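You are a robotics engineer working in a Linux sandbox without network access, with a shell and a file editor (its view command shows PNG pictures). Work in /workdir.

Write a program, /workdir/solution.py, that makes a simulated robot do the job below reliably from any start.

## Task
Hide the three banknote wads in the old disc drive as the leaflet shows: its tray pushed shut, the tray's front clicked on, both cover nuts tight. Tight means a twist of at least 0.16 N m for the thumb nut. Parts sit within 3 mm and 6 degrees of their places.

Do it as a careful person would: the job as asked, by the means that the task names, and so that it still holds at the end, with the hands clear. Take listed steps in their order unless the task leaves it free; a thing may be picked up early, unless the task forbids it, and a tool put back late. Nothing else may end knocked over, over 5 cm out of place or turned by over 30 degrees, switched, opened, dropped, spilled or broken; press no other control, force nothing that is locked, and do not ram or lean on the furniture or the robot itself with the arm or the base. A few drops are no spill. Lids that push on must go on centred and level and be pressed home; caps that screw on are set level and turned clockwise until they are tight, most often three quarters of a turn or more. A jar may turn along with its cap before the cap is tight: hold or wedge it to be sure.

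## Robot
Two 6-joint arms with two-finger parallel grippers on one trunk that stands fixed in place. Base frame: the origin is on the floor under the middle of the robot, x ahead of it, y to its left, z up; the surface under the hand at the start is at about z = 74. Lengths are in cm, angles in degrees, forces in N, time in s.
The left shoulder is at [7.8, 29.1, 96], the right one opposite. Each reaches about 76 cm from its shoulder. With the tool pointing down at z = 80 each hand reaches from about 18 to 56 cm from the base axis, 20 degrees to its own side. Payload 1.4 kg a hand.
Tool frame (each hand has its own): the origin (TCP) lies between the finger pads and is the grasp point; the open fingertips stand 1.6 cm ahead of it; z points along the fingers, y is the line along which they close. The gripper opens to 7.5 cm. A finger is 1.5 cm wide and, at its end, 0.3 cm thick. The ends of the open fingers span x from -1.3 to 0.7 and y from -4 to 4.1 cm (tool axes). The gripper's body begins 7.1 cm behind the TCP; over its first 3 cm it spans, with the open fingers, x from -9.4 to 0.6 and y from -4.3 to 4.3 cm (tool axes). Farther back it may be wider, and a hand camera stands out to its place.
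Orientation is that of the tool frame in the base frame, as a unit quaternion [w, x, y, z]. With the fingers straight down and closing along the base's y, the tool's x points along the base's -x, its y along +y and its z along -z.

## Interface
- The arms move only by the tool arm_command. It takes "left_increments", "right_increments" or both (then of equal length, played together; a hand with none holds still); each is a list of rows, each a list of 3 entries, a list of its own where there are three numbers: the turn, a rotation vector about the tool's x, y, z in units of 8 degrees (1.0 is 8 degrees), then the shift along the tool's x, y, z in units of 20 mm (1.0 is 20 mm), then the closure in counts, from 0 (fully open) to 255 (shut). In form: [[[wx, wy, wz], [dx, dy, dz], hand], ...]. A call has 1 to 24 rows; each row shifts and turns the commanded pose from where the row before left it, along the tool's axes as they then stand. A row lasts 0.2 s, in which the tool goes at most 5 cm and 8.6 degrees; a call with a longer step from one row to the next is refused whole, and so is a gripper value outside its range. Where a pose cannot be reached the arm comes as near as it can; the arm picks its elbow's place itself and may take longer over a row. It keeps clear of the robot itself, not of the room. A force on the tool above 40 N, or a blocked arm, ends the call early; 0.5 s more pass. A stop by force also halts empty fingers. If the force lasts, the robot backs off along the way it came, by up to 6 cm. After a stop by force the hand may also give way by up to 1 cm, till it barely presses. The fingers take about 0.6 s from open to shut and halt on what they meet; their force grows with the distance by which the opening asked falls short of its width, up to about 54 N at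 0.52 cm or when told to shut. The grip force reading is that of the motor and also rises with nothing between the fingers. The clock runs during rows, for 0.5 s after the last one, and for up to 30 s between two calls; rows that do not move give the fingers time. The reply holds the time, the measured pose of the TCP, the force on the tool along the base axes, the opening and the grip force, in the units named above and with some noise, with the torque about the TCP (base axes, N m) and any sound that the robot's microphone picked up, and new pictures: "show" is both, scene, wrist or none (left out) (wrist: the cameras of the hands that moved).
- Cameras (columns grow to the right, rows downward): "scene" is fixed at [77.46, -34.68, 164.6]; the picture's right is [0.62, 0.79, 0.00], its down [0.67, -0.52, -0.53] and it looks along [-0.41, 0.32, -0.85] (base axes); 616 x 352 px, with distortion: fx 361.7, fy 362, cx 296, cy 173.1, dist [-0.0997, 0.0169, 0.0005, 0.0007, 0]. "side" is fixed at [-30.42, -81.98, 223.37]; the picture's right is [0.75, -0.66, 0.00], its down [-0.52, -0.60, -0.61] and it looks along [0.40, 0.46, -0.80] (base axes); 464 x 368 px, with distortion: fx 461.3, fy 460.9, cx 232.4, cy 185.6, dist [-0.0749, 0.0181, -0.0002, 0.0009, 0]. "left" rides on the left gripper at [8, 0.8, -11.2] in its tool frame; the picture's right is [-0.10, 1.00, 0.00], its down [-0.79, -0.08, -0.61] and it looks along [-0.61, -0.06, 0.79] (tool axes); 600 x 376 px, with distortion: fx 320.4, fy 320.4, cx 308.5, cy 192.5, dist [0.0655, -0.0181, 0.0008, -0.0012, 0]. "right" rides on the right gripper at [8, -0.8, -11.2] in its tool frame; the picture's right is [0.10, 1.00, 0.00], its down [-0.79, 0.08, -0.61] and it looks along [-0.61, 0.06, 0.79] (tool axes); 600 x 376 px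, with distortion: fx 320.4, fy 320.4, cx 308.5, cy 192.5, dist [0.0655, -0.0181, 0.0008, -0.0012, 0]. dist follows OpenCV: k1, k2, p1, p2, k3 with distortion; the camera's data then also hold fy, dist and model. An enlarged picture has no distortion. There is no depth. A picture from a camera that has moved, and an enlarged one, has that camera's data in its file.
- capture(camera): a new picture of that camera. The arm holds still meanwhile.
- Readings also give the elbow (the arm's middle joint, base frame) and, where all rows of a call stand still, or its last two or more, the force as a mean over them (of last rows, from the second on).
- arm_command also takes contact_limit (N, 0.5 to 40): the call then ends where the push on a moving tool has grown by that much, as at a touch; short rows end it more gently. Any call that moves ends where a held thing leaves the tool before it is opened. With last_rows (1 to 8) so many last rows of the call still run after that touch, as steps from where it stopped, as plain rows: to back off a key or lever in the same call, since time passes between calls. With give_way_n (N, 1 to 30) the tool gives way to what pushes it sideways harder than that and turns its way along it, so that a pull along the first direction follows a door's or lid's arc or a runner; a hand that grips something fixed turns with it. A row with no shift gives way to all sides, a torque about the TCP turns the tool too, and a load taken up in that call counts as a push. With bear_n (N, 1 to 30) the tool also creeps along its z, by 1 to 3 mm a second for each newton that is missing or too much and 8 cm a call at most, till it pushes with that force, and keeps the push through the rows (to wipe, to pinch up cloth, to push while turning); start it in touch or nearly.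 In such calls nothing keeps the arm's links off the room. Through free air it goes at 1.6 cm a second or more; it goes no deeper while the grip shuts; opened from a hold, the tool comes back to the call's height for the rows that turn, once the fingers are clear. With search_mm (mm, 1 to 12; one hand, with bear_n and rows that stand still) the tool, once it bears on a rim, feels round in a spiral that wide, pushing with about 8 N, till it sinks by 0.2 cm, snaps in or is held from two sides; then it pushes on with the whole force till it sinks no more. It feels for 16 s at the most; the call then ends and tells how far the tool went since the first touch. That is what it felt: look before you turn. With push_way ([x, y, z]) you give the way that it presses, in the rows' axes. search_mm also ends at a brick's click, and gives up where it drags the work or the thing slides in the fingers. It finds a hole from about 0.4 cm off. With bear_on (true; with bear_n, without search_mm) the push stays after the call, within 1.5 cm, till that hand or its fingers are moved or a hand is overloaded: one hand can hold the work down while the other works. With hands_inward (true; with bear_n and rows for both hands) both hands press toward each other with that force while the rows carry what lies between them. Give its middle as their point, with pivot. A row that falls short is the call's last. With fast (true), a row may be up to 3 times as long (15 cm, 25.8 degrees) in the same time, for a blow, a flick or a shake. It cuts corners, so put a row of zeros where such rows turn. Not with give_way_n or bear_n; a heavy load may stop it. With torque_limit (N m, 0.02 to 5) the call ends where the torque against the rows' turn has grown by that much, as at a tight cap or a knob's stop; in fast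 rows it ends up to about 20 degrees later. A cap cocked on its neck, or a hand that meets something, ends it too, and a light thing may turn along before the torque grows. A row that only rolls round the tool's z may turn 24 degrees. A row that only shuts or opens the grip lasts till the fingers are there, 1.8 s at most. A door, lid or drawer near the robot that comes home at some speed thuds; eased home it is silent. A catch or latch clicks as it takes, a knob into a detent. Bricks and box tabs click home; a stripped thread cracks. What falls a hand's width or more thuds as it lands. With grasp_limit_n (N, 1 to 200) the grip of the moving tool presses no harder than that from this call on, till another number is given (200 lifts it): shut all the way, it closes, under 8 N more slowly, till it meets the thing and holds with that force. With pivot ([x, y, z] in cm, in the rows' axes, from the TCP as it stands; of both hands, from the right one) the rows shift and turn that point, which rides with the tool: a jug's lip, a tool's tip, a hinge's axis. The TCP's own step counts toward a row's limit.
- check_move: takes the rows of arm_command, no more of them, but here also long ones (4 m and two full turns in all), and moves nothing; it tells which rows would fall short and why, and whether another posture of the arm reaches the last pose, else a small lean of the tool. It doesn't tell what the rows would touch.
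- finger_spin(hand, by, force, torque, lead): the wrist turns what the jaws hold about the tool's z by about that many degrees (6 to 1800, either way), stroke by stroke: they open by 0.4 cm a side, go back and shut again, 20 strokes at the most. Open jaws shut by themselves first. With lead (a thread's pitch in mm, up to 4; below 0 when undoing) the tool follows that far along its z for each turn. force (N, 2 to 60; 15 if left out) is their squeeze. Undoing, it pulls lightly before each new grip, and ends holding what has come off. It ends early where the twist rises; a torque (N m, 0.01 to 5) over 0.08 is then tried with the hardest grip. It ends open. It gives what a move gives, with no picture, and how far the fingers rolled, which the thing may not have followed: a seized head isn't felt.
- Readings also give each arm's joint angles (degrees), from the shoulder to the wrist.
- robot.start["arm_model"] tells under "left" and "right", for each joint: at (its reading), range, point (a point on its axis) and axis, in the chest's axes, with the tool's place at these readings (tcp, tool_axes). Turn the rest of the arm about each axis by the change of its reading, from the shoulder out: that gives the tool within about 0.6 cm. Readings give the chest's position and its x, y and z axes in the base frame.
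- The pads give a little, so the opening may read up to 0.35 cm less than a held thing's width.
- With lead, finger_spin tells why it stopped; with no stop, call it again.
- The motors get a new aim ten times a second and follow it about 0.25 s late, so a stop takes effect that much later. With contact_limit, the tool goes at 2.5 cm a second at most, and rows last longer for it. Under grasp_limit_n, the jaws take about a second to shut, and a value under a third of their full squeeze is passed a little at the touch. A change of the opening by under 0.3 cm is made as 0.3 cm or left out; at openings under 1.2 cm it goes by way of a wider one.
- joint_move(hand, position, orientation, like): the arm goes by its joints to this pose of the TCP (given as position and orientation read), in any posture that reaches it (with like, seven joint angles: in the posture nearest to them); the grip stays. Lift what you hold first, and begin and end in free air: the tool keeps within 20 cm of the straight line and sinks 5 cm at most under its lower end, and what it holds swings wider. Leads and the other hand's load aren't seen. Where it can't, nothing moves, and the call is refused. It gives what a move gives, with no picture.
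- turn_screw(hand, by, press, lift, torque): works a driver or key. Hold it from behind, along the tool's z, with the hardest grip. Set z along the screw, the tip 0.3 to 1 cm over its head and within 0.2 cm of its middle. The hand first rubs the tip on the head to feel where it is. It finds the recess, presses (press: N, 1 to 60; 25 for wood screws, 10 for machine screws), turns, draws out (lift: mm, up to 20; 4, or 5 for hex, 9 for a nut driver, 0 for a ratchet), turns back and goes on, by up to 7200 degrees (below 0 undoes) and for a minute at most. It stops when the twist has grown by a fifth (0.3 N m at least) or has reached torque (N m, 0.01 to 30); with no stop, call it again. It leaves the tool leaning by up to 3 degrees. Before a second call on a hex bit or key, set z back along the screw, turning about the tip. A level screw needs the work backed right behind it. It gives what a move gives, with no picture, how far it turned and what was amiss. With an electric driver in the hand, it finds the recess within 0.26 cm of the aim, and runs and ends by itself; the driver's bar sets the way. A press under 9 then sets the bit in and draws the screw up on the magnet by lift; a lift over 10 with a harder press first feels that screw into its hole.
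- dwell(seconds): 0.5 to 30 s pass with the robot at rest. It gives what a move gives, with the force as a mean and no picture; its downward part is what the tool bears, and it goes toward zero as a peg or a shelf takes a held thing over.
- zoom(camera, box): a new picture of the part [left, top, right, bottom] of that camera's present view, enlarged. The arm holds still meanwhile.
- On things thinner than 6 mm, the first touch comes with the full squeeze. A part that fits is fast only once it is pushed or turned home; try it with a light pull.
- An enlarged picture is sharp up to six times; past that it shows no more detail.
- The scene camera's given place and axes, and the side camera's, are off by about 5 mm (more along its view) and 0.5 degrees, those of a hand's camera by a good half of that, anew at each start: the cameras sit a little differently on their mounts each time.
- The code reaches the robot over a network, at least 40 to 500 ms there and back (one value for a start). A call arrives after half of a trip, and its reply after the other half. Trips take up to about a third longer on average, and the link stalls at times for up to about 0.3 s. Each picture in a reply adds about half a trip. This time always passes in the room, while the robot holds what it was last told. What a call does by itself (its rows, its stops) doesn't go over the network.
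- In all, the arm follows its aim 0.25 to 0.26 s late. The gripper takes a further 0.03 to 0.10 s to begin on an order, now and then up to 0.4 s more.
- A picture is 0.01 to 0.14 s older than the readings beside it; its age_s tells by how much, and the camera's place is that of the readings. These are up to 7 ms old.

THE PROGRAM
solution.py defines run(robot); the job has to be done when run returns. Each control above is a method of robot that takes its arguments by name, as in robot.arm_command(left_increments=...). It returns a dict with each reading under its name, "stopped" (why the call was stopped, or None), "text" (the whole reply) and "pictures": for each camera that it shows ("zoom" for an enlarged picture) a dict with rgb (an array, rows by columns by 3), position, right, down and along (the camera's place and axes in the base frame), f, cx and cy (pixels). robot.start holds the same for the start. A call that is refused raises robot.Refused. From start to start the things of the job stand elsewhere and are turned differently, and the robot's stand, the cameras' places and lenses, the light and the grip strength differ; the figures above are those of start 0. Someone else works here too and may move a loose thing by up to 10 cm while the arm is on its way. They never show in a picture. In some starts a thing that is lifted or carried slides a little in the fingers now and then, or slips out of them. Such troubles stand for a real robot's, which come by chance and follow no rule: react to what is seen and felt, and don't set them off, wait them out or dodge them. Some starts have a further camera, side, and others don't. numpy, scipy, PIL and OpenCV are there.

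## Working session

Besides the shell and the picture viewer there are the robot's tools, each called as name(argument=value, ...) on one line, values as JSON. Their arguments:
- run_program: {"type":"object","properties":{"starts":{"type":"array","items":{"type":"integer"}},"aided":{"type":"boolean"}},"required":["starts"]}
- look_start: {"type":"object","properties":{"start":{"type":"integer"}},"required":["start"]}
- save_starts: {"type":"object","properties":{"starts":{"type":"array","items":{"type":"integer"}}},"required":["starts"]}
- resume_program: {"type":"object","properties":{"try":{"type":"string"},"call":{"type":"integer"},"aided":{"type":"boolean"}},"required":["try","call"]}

Start 0 reads:
time_s: 0.0
left_position: [29.86, 14.84, 97.16]
left_orientation: [0.001, 0.001, 1.0, -0.005]
left_contact_force: [1.4, 0.6, 0.2]
left_wrist_torque: [0.0, 0.0, 0.02]
left_opening: 7.49
left_grip_force: 0.1
left_joint angles: [28.0, 10.3, 0.0, 95.3, 74.1, 89.5, 27.9]
left_elbow: [11.9, 26.8, 122.0]
right_position: [31.38, -11.03, 97.13]
right_orientation: [-0.001, -0.001, 1.0, 0.005]
right_contact_force: [-0.5, -0.2, 0.1]
right_wrist_torque: [0.02, 0.02, 0.01]
right_opening: 7.49
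right_grip_force: 0.0
right_joint angles: [32.3, 17.6, 0.0, 86.1, 76.0, 89.5, 32.2]
right_elbow: [14.49, -24.71, 121.2]
chest position: [0.01, -0.01, 96.01]
chest axes: [[1.0, 0.0, 0.0], [0.0, 1.0, 0.0], [0.0, 0.0, 1.0]]
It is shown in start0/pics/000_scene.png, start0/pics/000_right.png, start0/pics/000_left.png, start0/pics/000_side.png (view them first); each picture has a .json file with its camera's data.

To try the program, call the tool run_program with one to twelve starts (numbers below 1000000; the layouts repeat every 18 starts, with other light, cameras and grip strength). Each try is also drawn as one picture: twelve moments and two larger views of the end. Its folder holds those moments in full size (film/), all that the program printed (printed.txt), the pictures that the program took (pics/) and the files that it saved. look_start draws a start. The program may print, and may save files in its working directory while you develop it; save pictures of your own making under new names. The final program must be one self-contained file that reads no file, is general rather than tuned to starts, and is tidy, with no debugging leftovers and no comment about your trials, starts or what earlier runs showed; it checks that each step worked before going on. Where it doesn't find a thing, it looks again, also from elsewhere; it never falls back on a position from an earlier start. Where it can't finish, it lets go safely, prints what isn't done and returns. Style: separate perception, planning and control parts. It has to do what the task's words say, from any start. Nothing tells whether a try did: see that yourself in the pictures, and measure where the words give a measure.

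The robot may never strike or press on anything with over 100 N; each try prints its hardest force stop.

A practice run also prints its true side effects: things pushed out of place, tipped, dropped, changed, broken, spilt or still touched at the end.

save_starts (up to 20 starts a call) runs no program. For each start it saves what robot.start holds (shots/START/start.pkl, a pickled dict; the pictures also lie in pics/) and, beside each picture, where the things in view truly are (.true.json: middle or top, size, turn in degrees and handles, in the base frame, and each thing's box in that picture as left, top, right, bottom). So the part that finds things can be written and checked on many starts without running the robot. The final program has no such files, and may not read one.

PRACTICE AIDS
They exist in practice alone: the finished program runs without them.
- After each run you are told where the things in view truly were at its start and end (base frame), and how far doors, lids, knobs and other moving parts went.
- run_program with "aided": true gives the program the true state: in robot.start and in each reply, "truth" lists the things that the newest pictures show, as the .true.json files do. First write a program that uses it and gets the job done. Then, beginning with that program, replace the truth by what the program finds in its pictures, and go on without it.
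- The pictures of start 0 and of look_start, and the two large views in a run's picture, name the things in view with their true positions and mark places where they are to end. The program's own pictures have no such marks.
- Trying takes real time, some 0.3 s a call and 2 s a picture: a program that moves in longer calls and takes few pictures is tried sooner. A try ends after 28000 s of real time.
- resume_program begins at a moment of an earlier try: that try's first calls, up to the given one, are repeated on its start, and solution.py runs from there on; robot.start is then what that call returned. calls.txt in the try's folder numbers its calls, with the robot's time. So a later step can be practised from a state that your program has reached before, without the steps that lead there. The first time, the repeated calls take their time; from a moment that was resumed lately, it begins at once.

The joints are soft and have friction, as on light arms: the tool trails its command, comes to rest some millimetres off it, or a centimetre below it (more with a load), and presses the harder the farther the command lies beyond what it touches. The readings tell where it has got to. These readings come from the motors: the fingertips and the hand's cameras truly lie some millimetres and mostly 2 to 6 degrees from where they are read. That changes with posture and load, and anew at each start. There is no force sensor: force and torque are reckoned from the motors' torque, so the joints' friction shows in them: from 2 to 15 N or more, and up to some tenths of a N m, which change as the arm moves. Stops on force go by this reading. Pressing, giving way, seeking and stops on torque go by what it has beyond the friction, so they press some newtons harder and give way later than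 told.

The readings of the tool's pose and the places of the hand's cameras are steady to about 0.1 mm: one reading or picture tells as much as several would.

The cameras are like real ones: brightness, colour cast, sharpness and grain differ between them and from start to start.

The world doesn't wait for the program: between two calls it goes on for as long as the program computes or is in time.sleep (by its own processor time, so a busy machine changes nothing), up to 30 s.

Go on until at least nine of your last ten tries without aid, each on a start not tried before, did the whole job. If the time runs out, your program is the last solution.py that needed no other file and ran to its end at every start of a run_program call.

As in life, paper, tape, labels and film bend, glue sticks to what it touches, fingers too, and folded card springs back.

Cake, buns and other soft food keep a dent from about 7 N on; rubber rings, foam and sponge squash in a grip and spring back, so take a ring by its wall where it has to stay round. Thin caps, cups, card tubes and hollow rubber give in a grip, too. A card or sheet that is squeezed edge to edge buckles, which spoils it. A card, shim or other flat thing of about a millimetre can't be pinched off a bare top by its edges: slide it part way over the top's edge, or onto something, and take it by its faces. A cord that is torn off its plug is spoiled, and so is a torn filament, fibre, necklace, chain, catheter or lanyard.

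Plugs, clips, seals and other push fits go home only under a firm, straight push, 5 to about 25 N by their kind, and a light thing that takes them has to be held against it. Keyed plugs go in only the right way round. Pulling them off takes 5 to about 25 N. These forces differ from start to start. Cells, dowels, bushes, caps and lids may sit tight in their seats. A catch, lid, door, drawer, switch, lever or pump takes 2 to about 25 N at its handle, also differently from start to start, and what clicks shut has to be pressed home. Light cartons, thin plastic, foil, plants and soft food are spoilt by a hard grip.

```bash
cd /workdir; ls -laR . | head -60; cat start0/pics/*.json | head -150; nproc; free -g; python3 -V
```

```text
.:
total 16
drwxr-xr-x  4 agent agent 4096 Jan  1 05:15 .
drwxr-xr-x 22 root  root  4096 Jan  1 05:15 ..
drwxr-xr-x  2 agent agent 4096 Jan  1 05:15 pics
drwxr-xr-x  3 agent agent 4096 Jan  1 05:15 start0

./pics:
total 8
drwxr-xr-x 2 agent agent 4096 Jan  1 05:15 .
drwxr-xr-x 4 agent agent 4096 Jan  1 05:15 ..

./start0:
total 12
drwxr-xr-x 3 agent agent 4096 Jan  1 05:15 .
drwxr-xr-x 4 agent agent 4096 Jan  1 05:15 ..
drwxr-xr-x 2 agent agent 4096 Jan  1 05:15 pics

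./start0/pics:
total 1240
drwxr-xr-x 2 agent agent   4096 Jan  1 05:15 .
drwxr-xr-x 3 agent agent   4096 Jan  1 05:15 ..
-rw-r--r-- 1 agent agent    275 Jan  1  1970 000_left.json
-rw-r--r-- 1 agent agent 346861 Jan  1  1970 000_left.png
-rw-r--r-- 1 agent agent    270 Jan  1  1970 000_right.json
-rw-r--r-- 1 agent agent 319830 Jan  1  1970 000_right.png
-rw-r--r-- 1 agent agent    273 Jan  1  1970 000_scene.json
-rw-r--r-- 1 agent agent 283975 Jan  1  1970 000_scene.png
-rw-r--r-- 1 agent agent    276 Jan  1  1970 000_side.json
-rw-r--r-- 1 agent agent 286088 Jan  1  1970 000_side.png
{"position": [21.8, 15.76, 108.31], "right": [0.0999, 0.9949, -0.0085], "down": [0.7873, -0.0738, 0.6122], "along": [0.6085, -0.0678, -0.7906], "f": 320.4, "cx": 308.5, "cy": 192.5, "fy": 320.4, "dist": [0.0655, -0.0181, 0.0008, -0.0012, 0], "model": "radial", "age_s": 0.02}{"position": [23.3, -11.87, 108.34], "right": [-0.0996, 0.995, 0.0117], "down": [0.7891, 0.0718, 0.61], "along": [0.6061, 0.07, -0.7923], "f": 320.4, "cx": 308.5, "cy": 192.5, "fy": 320.4, "dist": [0.0655, -0.0181, 0.0008, -0.0012, 0], "model": "radial", "age_s": 0.019}{"position": [77.46, -34.68, 164.6], "right": [0.6162, 0.7876, 0.0], "down": [0.6701, -0.5243, -0.5254], "along": [-0.4138, 0.3237, -0.8509], "f": 361.7, "cx": 296.0, "cy": 173.1, "fy": 362.0, "dist": [-0.0997, 0.0169, 0.0005, 0.0007, 0], "model": "radial", "age_s": 0.038}{"position": [-30.42, -81.98, 223.37], "right": [0.7548, -0.6559, 0.0], "down": [-0.5215, -0.6001, -0.6065], "along": [0.3978, 0.4578, -0.795], "f": 461.3, "cx": 232.4, "cy": 185.6, "fy": 460.9, "dist": [-0.0749, 0.0181, -0.0002, 0.0009, 0], "model": "radial", "age_s": 0.034}2
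               total        used        free      shared  buff/cache   available
Mem:               3           0           3           0           0           3
Swap:              0           0           0
Python 3.13.15
```

View /workdir/start0/pics/000_scene.png

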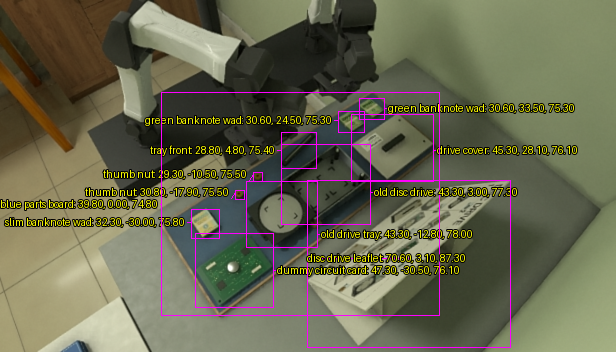

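View /workdir/start0/pics/000_right.png

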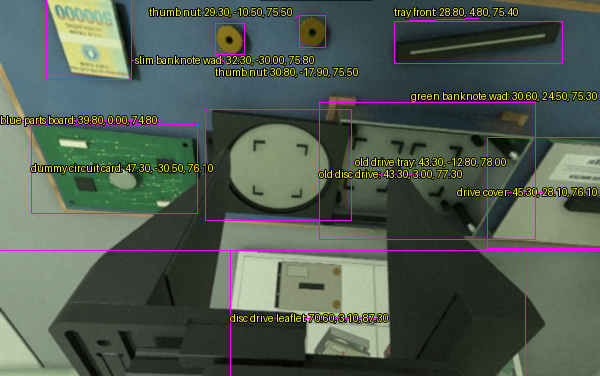

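View /workdir/start0/pics/000_left.png

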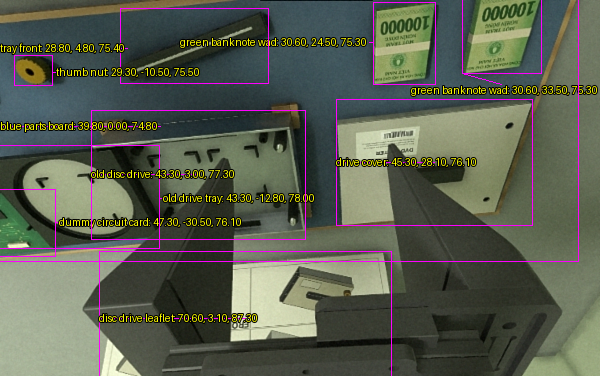

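View /workdir/start0/pics/000_side.png

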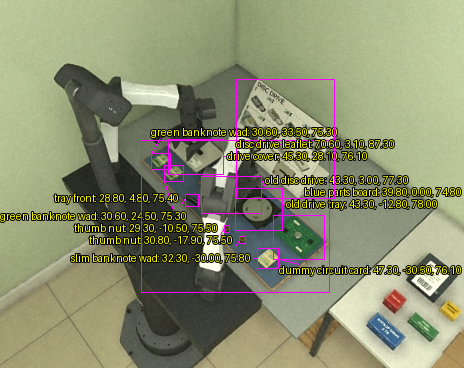

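save_starts(starts=[0,1,2,3,4,5,6,7,8,9,10,11,12,13,14,15,16,17])

```text
shots/0: start.pkl, pics/000_scene.true.json, pics/000_right.true.json, pics/000_left.true.json, pics/000_side.true.json
shots/1: start.pkl, pics/000_scene.true.json, pics/000_right.true.json, pics/000_left.true.json, pics/000_side.true.json
shots/2: start.pkl, pics/000_scene.true.json, pics/000_right.true.json, pics/000_left.true.json, pics/000_side.true.json
shots/3: start.pkl, pics/000_scene.true.json, pics/000_right.true.json, pics/000_left.true.json, pics/000_side.true.json
shots/4: start.pkl, pics/000_scene.true.json, pics/000_right.true.json, pics/000_left.true.json, pics/000_side.true.json
shots/5: start.pkl, pics/000_scene.true.json, pics/000_right.true.json, pics/000_left.true.json, pics/000_side.true.json
shots/6: start.pkl, pics/000_scene.true.json, pics/000_right.true.json, pics/000_left.true.json, pics/000_side.true.json
shots/7: start.pkl, pics/000_scene.true.json, pics/000_right.true.json, pics/000_left.true.json, pics/000_side.true.json
shots/8: start.pkl, pics/000_scene.true.json, pics/000_right.true.json, pics/000_left.true.json, pics/000_side.true.json
shots/9: start.pkl, pics/000_scene.true.json, pics/000_right.true.json, pics/000_left.true.json, pics/000_side.true.json
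shots/10: start.pkl, pics/000_scene.true.json, pics/000_right.true.json, pics/000_left.true.json, pics/000_side.true.json
shots/11: start.pkl, pics/000_scene.true.json, pics/000_right.true.json, pics/000_left.true.json, pics/000_side.true.json
shots/12: start.pkl, pics/000_scene.true.json, pics/000_right.true.json, pics/000_left.true.json, pics/000_side.true.json
shots/13: start.pkl, pics/000_scene.true.json, pics/000_right.true.json, pics/000_left.true.json, pics/000_side.true.json
shots/14: start.pkl, pics/000_scene.true.json, pics/000_right.true.json, pics/000_left.true.json, pics/000_side.true.json
shots/15: start.pkl, pics/000_scene.true.json, pics/000_right.true.json, pics/000_left.true.json, pics/000_side.true.json
shots/16: start.pkl, pics/000_scene.true.json, pics/000_right.true.json, pics/000_left.true.json, pics/000_side.true.json
shots/17: start.pkl, pics/000_scene.true.json, pics/000_right.true.json, pics/000_left.true.json, pics/000_side.true.json
```

look_start(start=1)

```text
time_s: 0.0
left_position: [25.49, 9.33, 101.19]
left_orientation: [-0.002, 0.002, 1.0, -0.007]
left_contact_force: [0.1, -0.3, -0.3]
left_wrist_torque: [0.0, -0.01, -0.01]
left_opening: 7.5
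left_grip_force: 0.0
left_joint angles: [40.5, 9.7, 0.0, 86.8, 83.1, 89.3, 40.2]
left_elbow: [10.89, 25.8, 122.0]
right_position: [32.48, -22.34, 100.25]
right_orientation: [0.001, -0.001, 1.0, 0.003]
right_contact_force: [-0.6, 0.3, 0.0]
right_wrist_torque: [0.01, -0.02, 0.03]
right_opening: 7.5
right_grip_force: 0.1
right_joint angles: [13.7, 10.1, 0.0, 88.5, 81.2, 89.6, 13.6]
right_elbow: [12.42, -28.39, 122.0]
chest position: [0.02, -0.01, 96.01]
chest axes: [[1.0, 0.0, 0.0], [0.0, 1.0, 0.0], [0.0, 0.0, 1.0]]
pictures: runs/002_start1/pics/000_scene.png, runs/002_start1/pics/000_right.png, runs/002_start1/pics/000_left.png, runs/002_start1/pics/000_side.png
```

```bash
cd /workdir; cat shots/0/pics/000_scene.true.json; echo; python3 -c "
import pickle
d=pickle.load(open('shots/0/start.pkl','rb'))
for k,v in d.items():
    if k=='pictures':
        for c,p in v.items(): print(c,{kk:(vv.shape if kk=='rgb' else vv) for kk,vv in p.items()})
    else: print(k,repr(v))
"; pip list 2>/dev/null
```

```text
{"time_s": 0.0, "things": [{"name": "green banknote wad", "centre": [30.6, 33.5, 75.3], "size": [5.1, 6.5, 1.1], "yaw": -90.0, "tilt": 0, "foot_top_z": [74.8, 75.9], "box": [359, 98, 384, 119]}, {"name": "green banknote wad", "centre": [30.6, 24.5, 75.3], "size": [5.1, 6.5, 1.1], "yaw": -90.0, "tilt": 0, "foot_top_z": [74.8, 75.9], "box": [338, 111, 364, 132]}, {"name": "dummy circuit card", "centre": [47.3, -30.5, 76.1], "size": [16.0, 11.2, 1.2], "yaw": -90.0, "tilt": 0, "foot_top_z": [75.5, 76.7], "box": [195, 233, 273, 307]}, {"name": "slim banknote wad", "centre": [32.3, -30.0, 75.8], "size": [5.1, 6.5, 0.6], "yaw": -90.0, "tilt": 0, "foot_top_z": [75.5, 76.1], "box": [191, 209, 219, 238]}, {"name": "drive cover", "centre": [45.3, 28.1, 76.1], "size": [20.3, 15.1, 2.7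], "yaw": -90.0, "tilt": 0, "foot_top_z": [74.8, 77.5], "box": [351, 114, 433, 181]}, {"name": "tray front", "centre": [28.8, 4.8, 75.4], "size": [1.2, 14.4, 1.6], "yaw": 13.0, "tilt": 90, "foot_top_z": [74.8, 76.0], "box": [281, 132, 316, 168]}, {"name": "thumb nut", "centre": [29.3, -10.5, 75.5], "size": [2.4, 2.3, 1.5], "yaw": -90.0, "tilt": 0, "foot_top_z": [74.8, 76.3], "box": [253, 172, 262, 181]}, {"name": "thumb nut", "centre": [30.8, -17.9, 75.5], "size": [2.4, 2.3, 1.5], "yaw": 38.0, "tilt": 0, "foot_top_z": [74.8, 76.3], "box": [235, 190, 244, 199]}, {"name": "old drive tray", "centre": [43.3, -12.8, 78.0], "handles": [[43.3, -20.4, 77.8]], "moves": "slides", "axis": [0.0, -1.0, 0.0], "now": 12.5, "shut_open": [0.0, 12.5], "box": [246, 181, 317, 247]}, {"name": "blue parts board", "centre": [39.8, 0.0, 74.8], "size": [80.0, 30.0, 1.6], "yaw": -90.0, "tilt": 0, "foot_top_z": [74.0, 75.6], "box": [161, 92, 439, 315]}, {"name": "old disc drive", "centre": [43.3, 3.0, 77.3], "size": [20.0, 14.6, 5.1], "yaw": -90.0, "tilt": 0, "foot_top_z": [74.8, 79.9], "box": [281, 144, 370, 224]}, {"name": "disc drive leaflet", "centre": [70.6, 3.1, 87.3], "size": [42.0, 19.3, 26.5], "yaw": -91.0, "tilt": 0, "foot_top_z": [74.0, 100.5], "box": [307, 180, 510, 347]}]}
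stopped None
text 'time_s: 0.0\nleft_position: [29.86, 14.84, 97.16]\nleft_orientation: [0.001, 0.001, 1.0, -0.005]\nleft_contact_force: [1.4, 0.6, 0.2]\nleft_wrist_torque: [0.0, 0.0, 0.02]\nleft_opening: 7.49\nleft_grip_force: 0.1\nleft_joint angles: [28.0, 10.3, 0.0, 95.3, 74.1, 89.5, 27.9]\nleft_elbow: [11.9, 26.8, 122.0]\nright_position: [31.38, -11.03, 97.13]\nright_orientation: [-0.001, -0.001, 1.0, 0.005]\nright_contact_force: [-0.5, -0.2, 0.1]\nright_wrist_torque: [0.02, 0.02, 0.01]\nright_opening: 7.49\nright_grip_force: 0.0\nright_joint angles: [32.3, 17.6, 0.0, 86.1, 76.0, 89.5, 32.2]\nright_elbow: [14.49, -24.71, 121.2]\nchest position: [0.01, -0.01, 96.01]\nchest axes: [[1.0, 0.0, 0.0], [0.0, 1.0, 0.0], [0.0, 0.0, 1.0]]'
time_s 0.0
left_position [29.86, 14.84, 97.16]
left_orientation [0.001, 0.001, 1.0, -0.005]
left_contact_force [1.4, 0.6, 0.2]
left_wrist_torque [0.0, 0.0, 0.02]
left_opening 7.49
left_grip_force 0.1
left_joint angles [28.0, 10.3, 0.0, 95.3, 74.1, 89.5, 27.9]
left_elbow [11.9, 26.8, 122.0]
right_position [31.38, -11.03, 97.13]
right_orientation [-0.001, -0.001, 1.0, 0.005]
right_contact_force [-0.5, -0.2, 0.1]
right_wrist_torque [0.02, 0.02, 0.01]
right_opening 7.49
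right_grip_force 0.0
right_joint angles [32.3, 17.6, 0.0, 86.1, 76.0, 89.5, 32.2]
right_elbow [14.49, -24.71, 121.2]
chest position [0.01, -0.01, 96.01]
chest axes [[1.0, 0.0, 0.0], [0.0, 1.0, 0.0], [0.0, 0.0, 1.0]]
scene {'position': array([ 77.46, -34.68, 164.6 ]), 'right': array([0.6162, 0.7876, 0.    ]), 'down': array([ 0.6701, -0.5243, -0.5254]), 'along': array([-0.4138,  0.3237, -0.8509]), 'f': 361.7, 'cx': 296.0, 'cy': 173.1, 'fy': 362.0, 'dist': array([-0.0997,  0.0169,  0.0005,  0.0007,  0.    ]), 'model': 'radial', 'age_s': 0.038, 'rgb': (352, 616, 3)}
right {'position': array([ 23.3 , -11.87, 108.34]), 'right': array([-0.0996,  0.995 ,  0.0117]), 'down': array([0.7891, 0.0718, 0.61  ]), 'along': array([ 0.6061,  0.07  , -0.7923]), 'f': 320.4, 'cx': 308.5, 'cy': 192.5, 'fy': 320.4, 'dist': array([ 0.0655, -0.0181,  0.0008, -0.0012,  0.    ]), 'model': 'radial', 'age_s': 0.019, 'rgb': (376, 600, 3)}
left {'position': array([ 21.8 ,  15.76, 108.31]), 'right': array([ 0.0999,  0.9949, -0.0085]), 'down': array([ 0.7873, -0.0738,  0.6122]), 'along': array([ 0.6085, -0.0678, -0.7906]), 'f': 320.4, 'cx': 308.5, 'cy': 192.5, 'fy': 320.4, 'dist': array([ 0.0655, -0.0181,  0.0008, -0.0012,  0.    ]), 'model': 'radial', 'age_s': 0.02, 'rgb': (376, 600, 3)}
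side {'position': array([-30.42, -81.98, 223.37]), 'right': array([ 0.7548, -0.6559,  0.    ]), 'down': array([-0.5215, -0.6001, -0.6065]), 'along': array([ 0.3978,  0.4578, -0.795 ]), 'f': 461.3, 'cx': 232.4, 'cy': 185.6, 'fy': 460.9, 'dist': array([-0.0749,  0.0181, -0.0002,  0.0009,  0.    ]), 'model': 'radial', 'age_s': 0.034, 'rgb': (368, 464, 3)}
arm_model {'left': {'at': [28.02, 10.3, 0.0, 95.26, 74.12, 89.54, 27.87], 'range': [[-148.0, 173.0], [-88.0, 118.0], [0.0, 0.0], [2.0, 175.0], [-88.0, 88.0], [2.0, 178.0], [-118.0, 118.0]], 'point': [[6.0, 30.0, -4.09], [7.76, 29.06, 0.0], [7.76, 29.06, 0.0], [11.93, 26.84, 25.97], [34.19, 15.0, 25.18], [37.71, 13.12, 17.8], [34.23, 14.94, 14.25]], 'axis': [[0.0, 0.0, -1.0], [0.4698, 0.8828, 0.0], [0.0, 0.0, 0.0], [0.4698, 0.8828, 0.0], [0.4698, 0.8828, 0.0], [0.8828, -0.4698, 0.0055], [-0.001, 0.0097, 1.0]], 'slides': [False, False, False, False, False, False, False], 'tcp': [29.84, 14.83, 1.15], 'tool_axes': [[-1.0, 0.0026, -0.001], [0.0026, 1.0, -0.0097], [0.001, -0.0097, -1.0]]}, 'right': {'at': [32.27, 17.64, 0.0, 86.13, 76.0, 89.46, 32.15], 'range': [[-148.0, 173.0], [-88.0, 118.0], [0.0, 0.0], [2.0, 175.0], [-88.0, 88.0], [2.0, 178.0], [-118.0, 118.0]], 'point': [[6.0, -30.0, -4.09], [7.69, -28.93, 0.0], [7.69, -28.93, 0.0], [14.46, -24.66, 25.16], [35.78, -11.19, 25.15], [39.15, -9.07, 17.77], [35.8, -11.14, 14.22]], 'axis': [[0.0, 0.0, 1.0], [-0.5339, 0.8456, 0.0], [0.0, 0.0, 0.0], [-0.5339, 0.8456, 0.0], [-0.5339, 0.8456, 0.0], [-0.8456, -0.5339, -0.0039], [-0.0017, 0.01, -0.9999]], 'slides': [False, False, False, False, False, False, False], 'tcp': [31.38, -11.02, 1.13], 'tool_axes': [[-1.0, -0.002, 0.0017], [-0.002, 0.9999, 0.01], [-0.0017, 0.01, -0.9999]]}}
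```

```bash
cd /workdir; cat > solution.py <<'E'
import numpy as np
def run(robot):
    print(dir(robot))
    r=robot.zoom(camera='side',box=[225,70,345,215])
    r=robot.zoom(camera='side',box=[230,75,295,150])
    r=robot.zoom(camera='side',box=[270,120,340,210])
    r=robot.zoom(camera='scene',box=[230,130,390,250])
    r=robot.zoom(camera='scene',box=[280,140,380,220])
    r=robot.zoom(camera='right',box=[190,90,360,230])
    r=robot.zoom(camera='left',box=[90,100,330,250])
    print(r['text'])
    print({k:(v if k!='rgb' else v.shape) for k,v in r['pictures']['zoom'].items()})
E
```

```text
(no output)
```

run_program(starts=[0], aided=true)

```text
start 0: the program ran to its end; ended at 1 s after 7 calls; force stops 0; side effects: none; picture: runs/003_start0/film.png
truly, at the start (base frame, cm): green banknote wad middle [30.6, 33.5, 75.3], turned -90.0 degrees; green banknote wad middle [30.6, 24.5, 75.3], turned -90.0 degrees; dummy circuit card middle [47.3, -30.5, 76.1], turned -90.0 degrees; slim banknote wad middle [32.3, -30.0, 75.8], turned -90.0 degrees; drive cover middle [45.3, 28.1, 76.1], turned -90.0 degrees; tray front middle [28.8, 4.8, 75.4], turned 13.0 degrees; thumb nut middle [29.3, -10.5, 75.5], turned -90.0 degrees; thumb nut middle [30.8, -17.9, 75.5], turned 38.0 degrees; old drive tray middle [43.3, -12.8, 78.0], slid to 12.5 (shut 0.0, open 12.5); blue parts board middle [39.8, 0.0, 74.8], turned -90.0 degrees; old disc drive middle [43.3, 3.0, 77.3], turned -90.0 degrees; disc drive leaflet middle [70.6, 3.1, 87.3], turned -91.0 degrees
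truly, at the end (base frame, cm): green banknote wad middle [30.6, 33.5, 75.3], turned -90.0 degrees; green banknote wad middle [30.6, 24.5, 75.3], turned -90.0 degrees; dummy circuit card middle [47.3, -30.5, 76.1], turned -90.0 degrees; slim banknote wad middle [32.3, -30.0, 75.8], turned -90.0 degrees; drive cover middle [45.3, 28.1, 76.1], turned -90.0 degrees; tray front middle [28.8, 4.8, 75.4], turned 13.0 degrees; thumb nut middle [29.3, -10.5, 75.5], turned -90.0 degrees; thumb nut middle [30.8, -17.9, 75.5], turned 38.0 degrees; old drive tray middle [43.3, -12.8, 78.0], slid to 12.5 (shut 0.0, open 12.5); blue parts board middle [39.8, 0.0, 74.8], turned -90.0 degrees; old disc drive middle [43.3, 3.0, 77.3], turned -90.0 degrees; disc drive leaflet middle [70.6, 3.1, 87.3], turned -91.0 degrees
truly, parts that move: old drive tray slides from 0 (shut) to 125 (open) mm: 125 at the start, 125 to 125 on the way, 125 at the end
['Refused', '__class__', '__copy__', '__deepcopy__', '__delattr__', '__dict__', '__dir__', '__doc__', '__eq__', '__firstlineno__', '__format__', '__ge__', '__getattr__', '__getattribute__', '__getstate__', '__gt__', '__hash__', '__init__', '__init_subclass__', '__le__', '__lt__', '__module__', '__ne__', '__new__', '__reduce__', '__reduce_ex__', '__repr__', '__setattr__', '__sizeof__', '__static_attributes__', '__str__', '__subclasshook__', '__weakref__', '_answer', '_n', 'start']
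2.52 times; it has an f, cx and cy of its own
{'position': array([ 21.81,  15.77, 108.31]), 'right': array([ 0.0993,  0.995 , -0.0088]), 'down': array([ 0.7873, -0.0732,  0.6123]), 'along': array([ 0.6086, -0.0676, -0.7906]), 'f': 807.4, 'cx': 540.7, 'cy': 231.9, 'age_s': 0.021, 'rgb': (377, 600, 3)}
```

```bash
cd /workdir; ls -R runs/003_start0; cat runs/003_start0/calls.txt; python3 -c "
import numpy,scipy,cv2,PIL;print(numpy.__version__,scipy.__version__,cv2.__version__,PIL.__version__)
import importlib
for m in ['torch','sklearn','matplotlib','skimage','numba','mujoco']:
    print(m, importlib.util.find_spec(m))
"; which gcc cc g++
```

```text
runs/003_start0:
calls.txt
film
film.png
pics
printed.txt
solution.py

runs/003_start0/film:
00_0s.png
01_0s.png
02_0s.png
03_0s.png
04_0s.png
05_0s.png
06_1s.png
07_1s.png
08_1s.png
09_1s.png
10_1s.png
11_1s.png

runs/003_start0/pics:
000_left.json
000_left.png
000_right.json
000_right.png
000_scene.json
000_scene.png
000_side.json
000_side.png
001_zoom.json
001_zoom.png
002_zoom.json
002_zoom.png
003_zoom.json
003_zoom.png
004_zoom.json
004_zoom.png
005_zoom.json
005_zoom.png
006_zoom.json
006_zoom.png
007_zoom.json
007_zoom.png
1 0.1 s zoom
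2 0.1 s zoom
3 0.2 s zoom
4 0.3 s zoom
5 0.3 s zoom
6 0.4 s zoom
7 0.5 s zoom
2.3.5 1.16.1 4.12.0 12.3.0
torch None
sklearn None
matplotlib None
skimage None
numba None
which: no cc in (/usr/local/sbin:/usr/local/bin:/usr/sbin:/usr/bin:/sbin:/bin)
which: no g++ in (/usr/local/sbin:/usr/local/bin:/usr/sbin:/usr/bin:/sbin:/bin)
```

View /workdir/runs/003_start0/film.png

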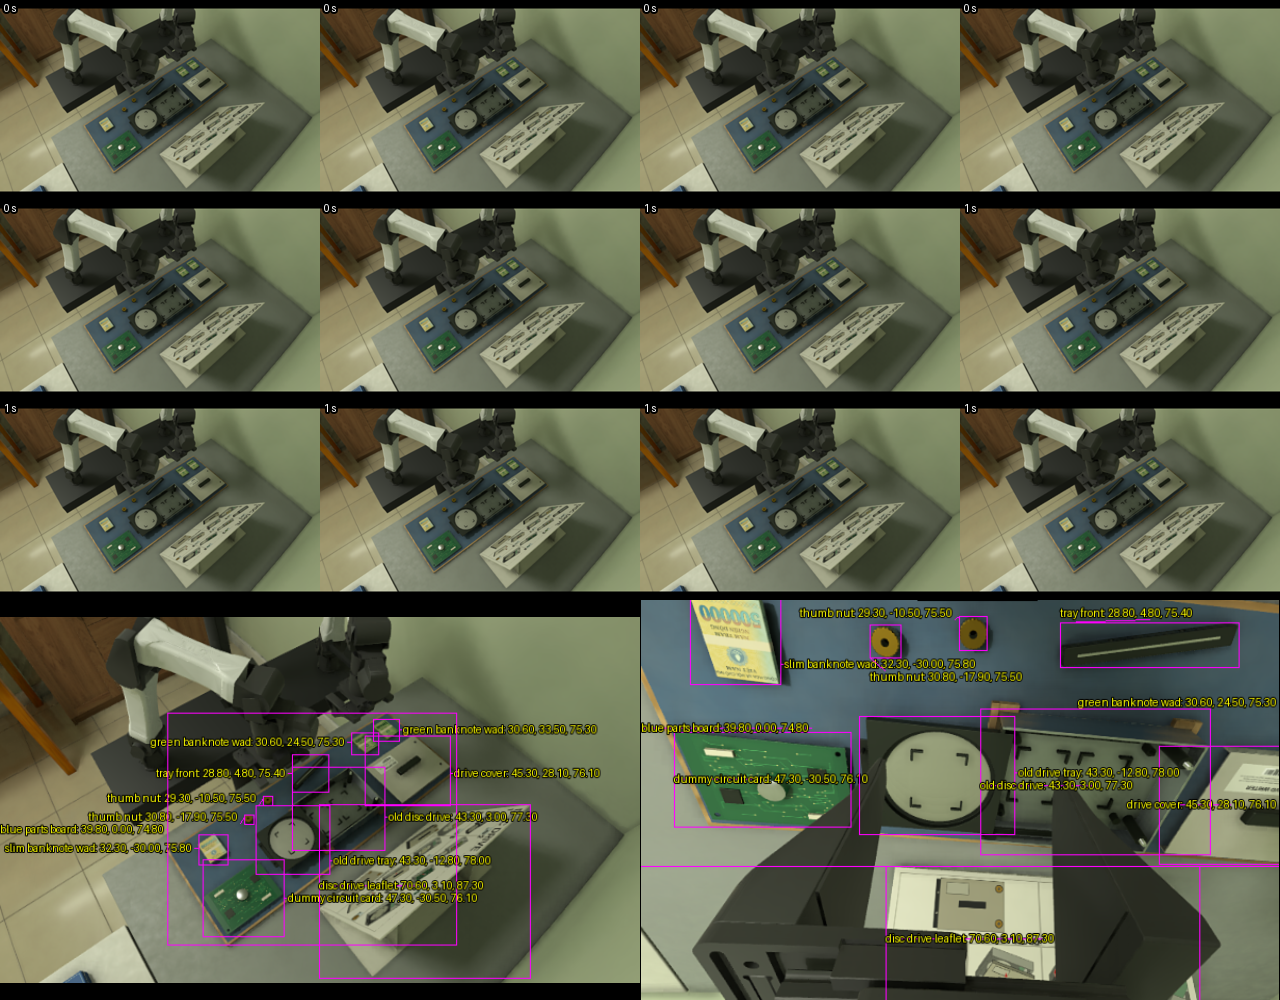

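View /workdir/runs/003_start0/pics/001_zoom.png

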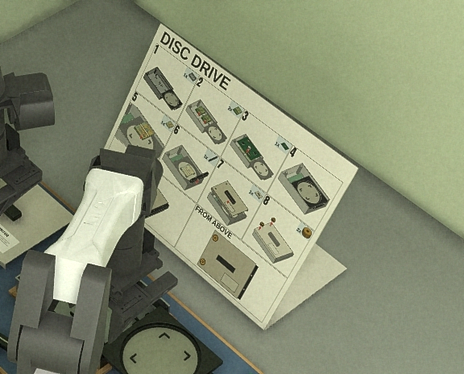

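View /workdir/runs/003_start0/pics/005_zoom.png

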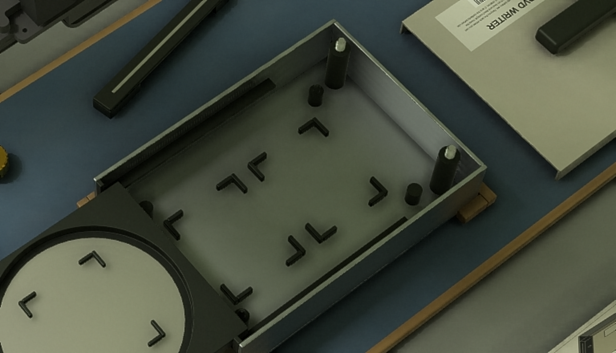

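View /workdir/runs/003_start0/pics/007_zoom.png

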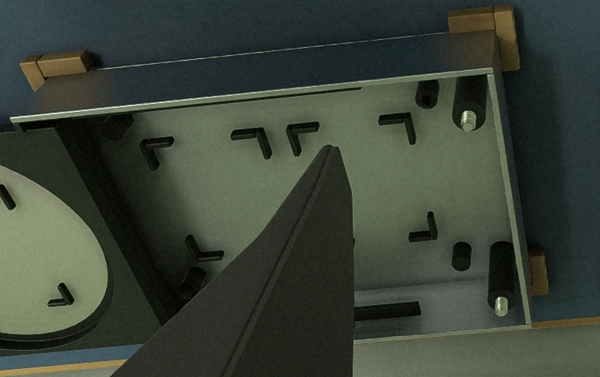

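```bash
cd /workdir; cat > lib0.py <<'E'
import numpy as np
from scipy.spatial.transform import Rotation as Rot
def q2R(q): return Rot.from_quat([q[1],q[2],q[3],q[0]]).as_matrix()
def rv(v): return Rot.from_rotvec(np.radians(v)).as_matrix()
DOWN=np.diag([-1.,1,-1])
def rows_between(p0,R0,p1,R1,grip,step=2.5,ang=6):
    dv=Rot.from_matrix(R0.T@R1).as_rotvec()
    n=int(max(1,np.ceil(np.linalg.norm(p1-p0)/step),np.ceil(np.degrees(np.linalg.norm(dv))/ang)))
    rows=[];R=R0
    for i in range(n):
        d=R.T@(p1-p0)/n
        rows.append([list(np.degrees(dv)/n/8),list(d/2),grip])
        R=R@Rot.from_rotvec(dv/n).as_matrix()
    return rows
class Arm:
    def __init__(s,robot,h):
        s.r=robot;s.h=h;s.last=robot.start;s.p=np.array(s.last[h+'_position']);s.R=q2R(s.last[h+'_orientation']);s.g=0
    def go(s,p,R=None,g=None,**kw):
        p=np.array(p,float);R=s.R if R is None else R
        if g is not None:s.g=g
        rows=rows_between(s.p,s.R,p,R,s.g)
        for i in range(0,len(rows),24):
            s.last=s.r.arm_command(**{s.h+'_increments':rows[i:i+24]},**kw)
        s.p,s.R=p,R
        m=np.array(s.last[s.h+'_position']);Rm=q2R(s.last[s.h+'_orientation'])
        print(s.h,'cmd',p.round(2),'err',(m-p).round(2),np.degrees(Rot.from_matrix(Rm@R.T).as_rotvec()).round(2),s.last['stopped'],s.last[s.h+'_contact_force'])
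        return s.last
E
cat lib0.py > solution.py; cat >> solution.py <<'E'
def run(robot):
    L=Arm(robot,'left');R=Arm(robot,'right')
    L.go([25,30,100],DOWN)
    r=R.go([40,0,108],rv([0,-25,0])@DOWN,show='both')
    print(r['text'])
    r=R.go([40,0,112],rv([0,-50,0])@DOWN,show='wrist')
    for x in (120,250,380):
        for y in (0,70,140):
            robot.zoom(camera='right',box=[x,y,x+150,y+94])
E
```

```text
(no output)
```

run_program(starts=[0], aided=true)

```text
start 0: the program ran to its end; ended at 6 s after 12 calls; force stops 0; side effects: none; picture: runs/004_start0/film.png
truly, at the start (base frame, cm): green banknote wad middle [30.6, 33.5, 75.3], turned -90.0 degrees; green banknote wad middle [30.6, 24.5, 75.3], turned -90.0 degrees; dummy circuit card middle [47.3, -30.5, 76.1], turned -90.0 degrees; slim banknote wad middle [32.3, -30.0, 75.8], turned -90.0 degrees; drive cover middle [45.3, 28.1, 76.1], turned -90.0 degrees; tray front middle [28.8, 4.8, 75.4], turned 13.0 degrees; thumb nut middle [29.3, -10.5, 75.5], turned -90.0 degrees; thumb nut middle [30.8, -17.9, 75.5], turned 38.0 degrees; old drive tray middle [43.3, -12.8, 78.0], slid to 12.5 (shut 0.0, open 12.5); blue parts board middle [39.8, 0.0, 74.8], turned -90.0 degrees; old disc drive middle [43.3, 3.0, 77.3], turned -90.0 degrees; disc drive leaflet middle [70.6, 3.1, 87.3], turned -91.0 degrees
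truly, at the end (base frame, cm): green banknote wad middle [30.6, 33.5, 75.3], turned -90.0 degrees; green banknote wad middle [30.6, 24.5, 75.3], turned -90.0 degrees; dummy circuit card middle [47.3, -30.5, 76.1], turned -90.0 degrees; slim banknote wad middle [32.3, -30.0, 75.8], turned -90.0 degrees; drive cover middle [45.3, 28.1, 76.1], turned -90.0 degrees; tray front middle [28.8, 4.8, 75.4], turned 13.0 degrees; thumb nut middle [29.3, -10.5, 75.5], turned -90.0 degrees; thumb nut middle [30.8, -17.9, 75.5], turned 38.0 degrees; old drive tray middle [43.3, -12.8, 78.0], slid to 12.5 (shut 0.0, open 12.5); old disc drive middle [43.3, 3.0, 77.3], turned -90.0 degrees; blue parts board middle [39.8, 0.0, 74.8], turned -90.0 degrees; disc drive leaflet middle [70.6, 3.1, 87.3], turned -91.0 degrees
truly, parts that move: old drive tray slides from 0 (shut) to 125 (open) mm: 125 at the start, 125 to 125 on the way, 125 at the end
left cmd [ 25.  30. 100.] err [ 0.22 -0.07 -0.11] [ 0.11 -0.11  0.11] None [0.8, 0.1, 1.1]
right cmd [ 40.   0. 108.] err [-2.46 -3.26 -3.02] [0.68 6.81 0.62] None [-4.2, -4.0, -3.6]
time_s: 3.7
left_position: [25.21, 29.94, 99.88]
left_orientation: [0.001, -0.001, 1.0, 0.001]
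left_contact_force: [0.7, -0.4, 0.4]
left_wrist_torque: [0.0, -0.04, 0.02]
left_opening: 7.49
left_grip_force: 0.0
left_joint angles: [0.2, -7.8, 0.0, 107.6, 80.1, 90.1, 0.3]
left_elbow: [4.41, 30.0, 122.19]
right_position: [37.54, -3.26, 104.98]
right_orientation: [0.158, -0.004, 0.987, 0.007]
right_contact_force: [-4.2, -4.0, -3.6]
right_wrist_torque: [0.03, 0.0, 0.02]
right_opening: 7.49
right_grip_force: 0.2
right_joint angles: [41.0, 31.6, 0.0, 46.8, 87.2, 101.1, 39.2]
right_elbow: [18.01, -19.59, 118.52]
right hand out of reach, approached as far as the arm can: row 6 (row 6: joint 4 at its end (1 is at the shoulder); short by 0.7 cm and 1.0 degrees)
right joints allow a turn about the tool's z of: [80.0, 0.0]
chest position: [0.01, -0.01, 96.01]
chest axes: [[1.0, 0.0, 0.0], [0.0, 1.0, 0.0], [0.0, 0.0, 1.0]]
right cmd [ 40.   0. 112.] err [-1.9  -3.11 -3.53] [ 0.3   7.8  -0.11] None [-0.1, -0.2, 0.1]
```

```bash
cd /workdir; ls runs/004_start0/pics; cat > mont.py <<'E'
import sys,cv2,numpy as np
out=sys.argv[1];cols=int(sys.argv[2]);fs=sys.argv[3:]
ims=[cv2.imread(f) for f in fs]
w=max(i.shape[1] for i in ims);h=max(i.shape[0] for i in ims)
rows=(len(ims)+cols-1)//cols
M=np.zeros((rows*h,cols*w,3),np.uint8)
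for k,(i,f) in enumerate(zip(ims,fs)):
    y,x=k//cols*h,k%cols*w
    M[y:y+i.shape[0],x:x+i.shape[1]]=i
    cv2.putText(M,f.split('/')[-1][:-4],(x+3,y+14),0,0.45,(0,255,255),1)
cv2.imwrite(out,M)
E
mkdir -p v; python3 mont.py v/a.png 3 runs/004_start0/pics/003_right.png runs/004_start0/pics/00[4-9]_zoom.png runs/004_start0/pics/01*_zoom.png
```

```text
000_left.json
000_left.png
000_right.json
000_right.png
000_scene.json
000_scene.png
000_side.json
000_side.png
002_right.json
002_right.png
002_scene.json
002_scene.png
003_right.json
003_right.png
004_zoom.json
004_zoom.png
005_zoom.json
005_zoom.png
006_zoom.json
006_zoom.png
007_zoom.json
007_zoom.png
008_zoom.json
008_zoom.png
009_zoom.json
009_zoom.png
010_zoom.json
010_zoom.png
011_zoom.json
011_zoom.png
012_zoom.json
012_zoom.png
```

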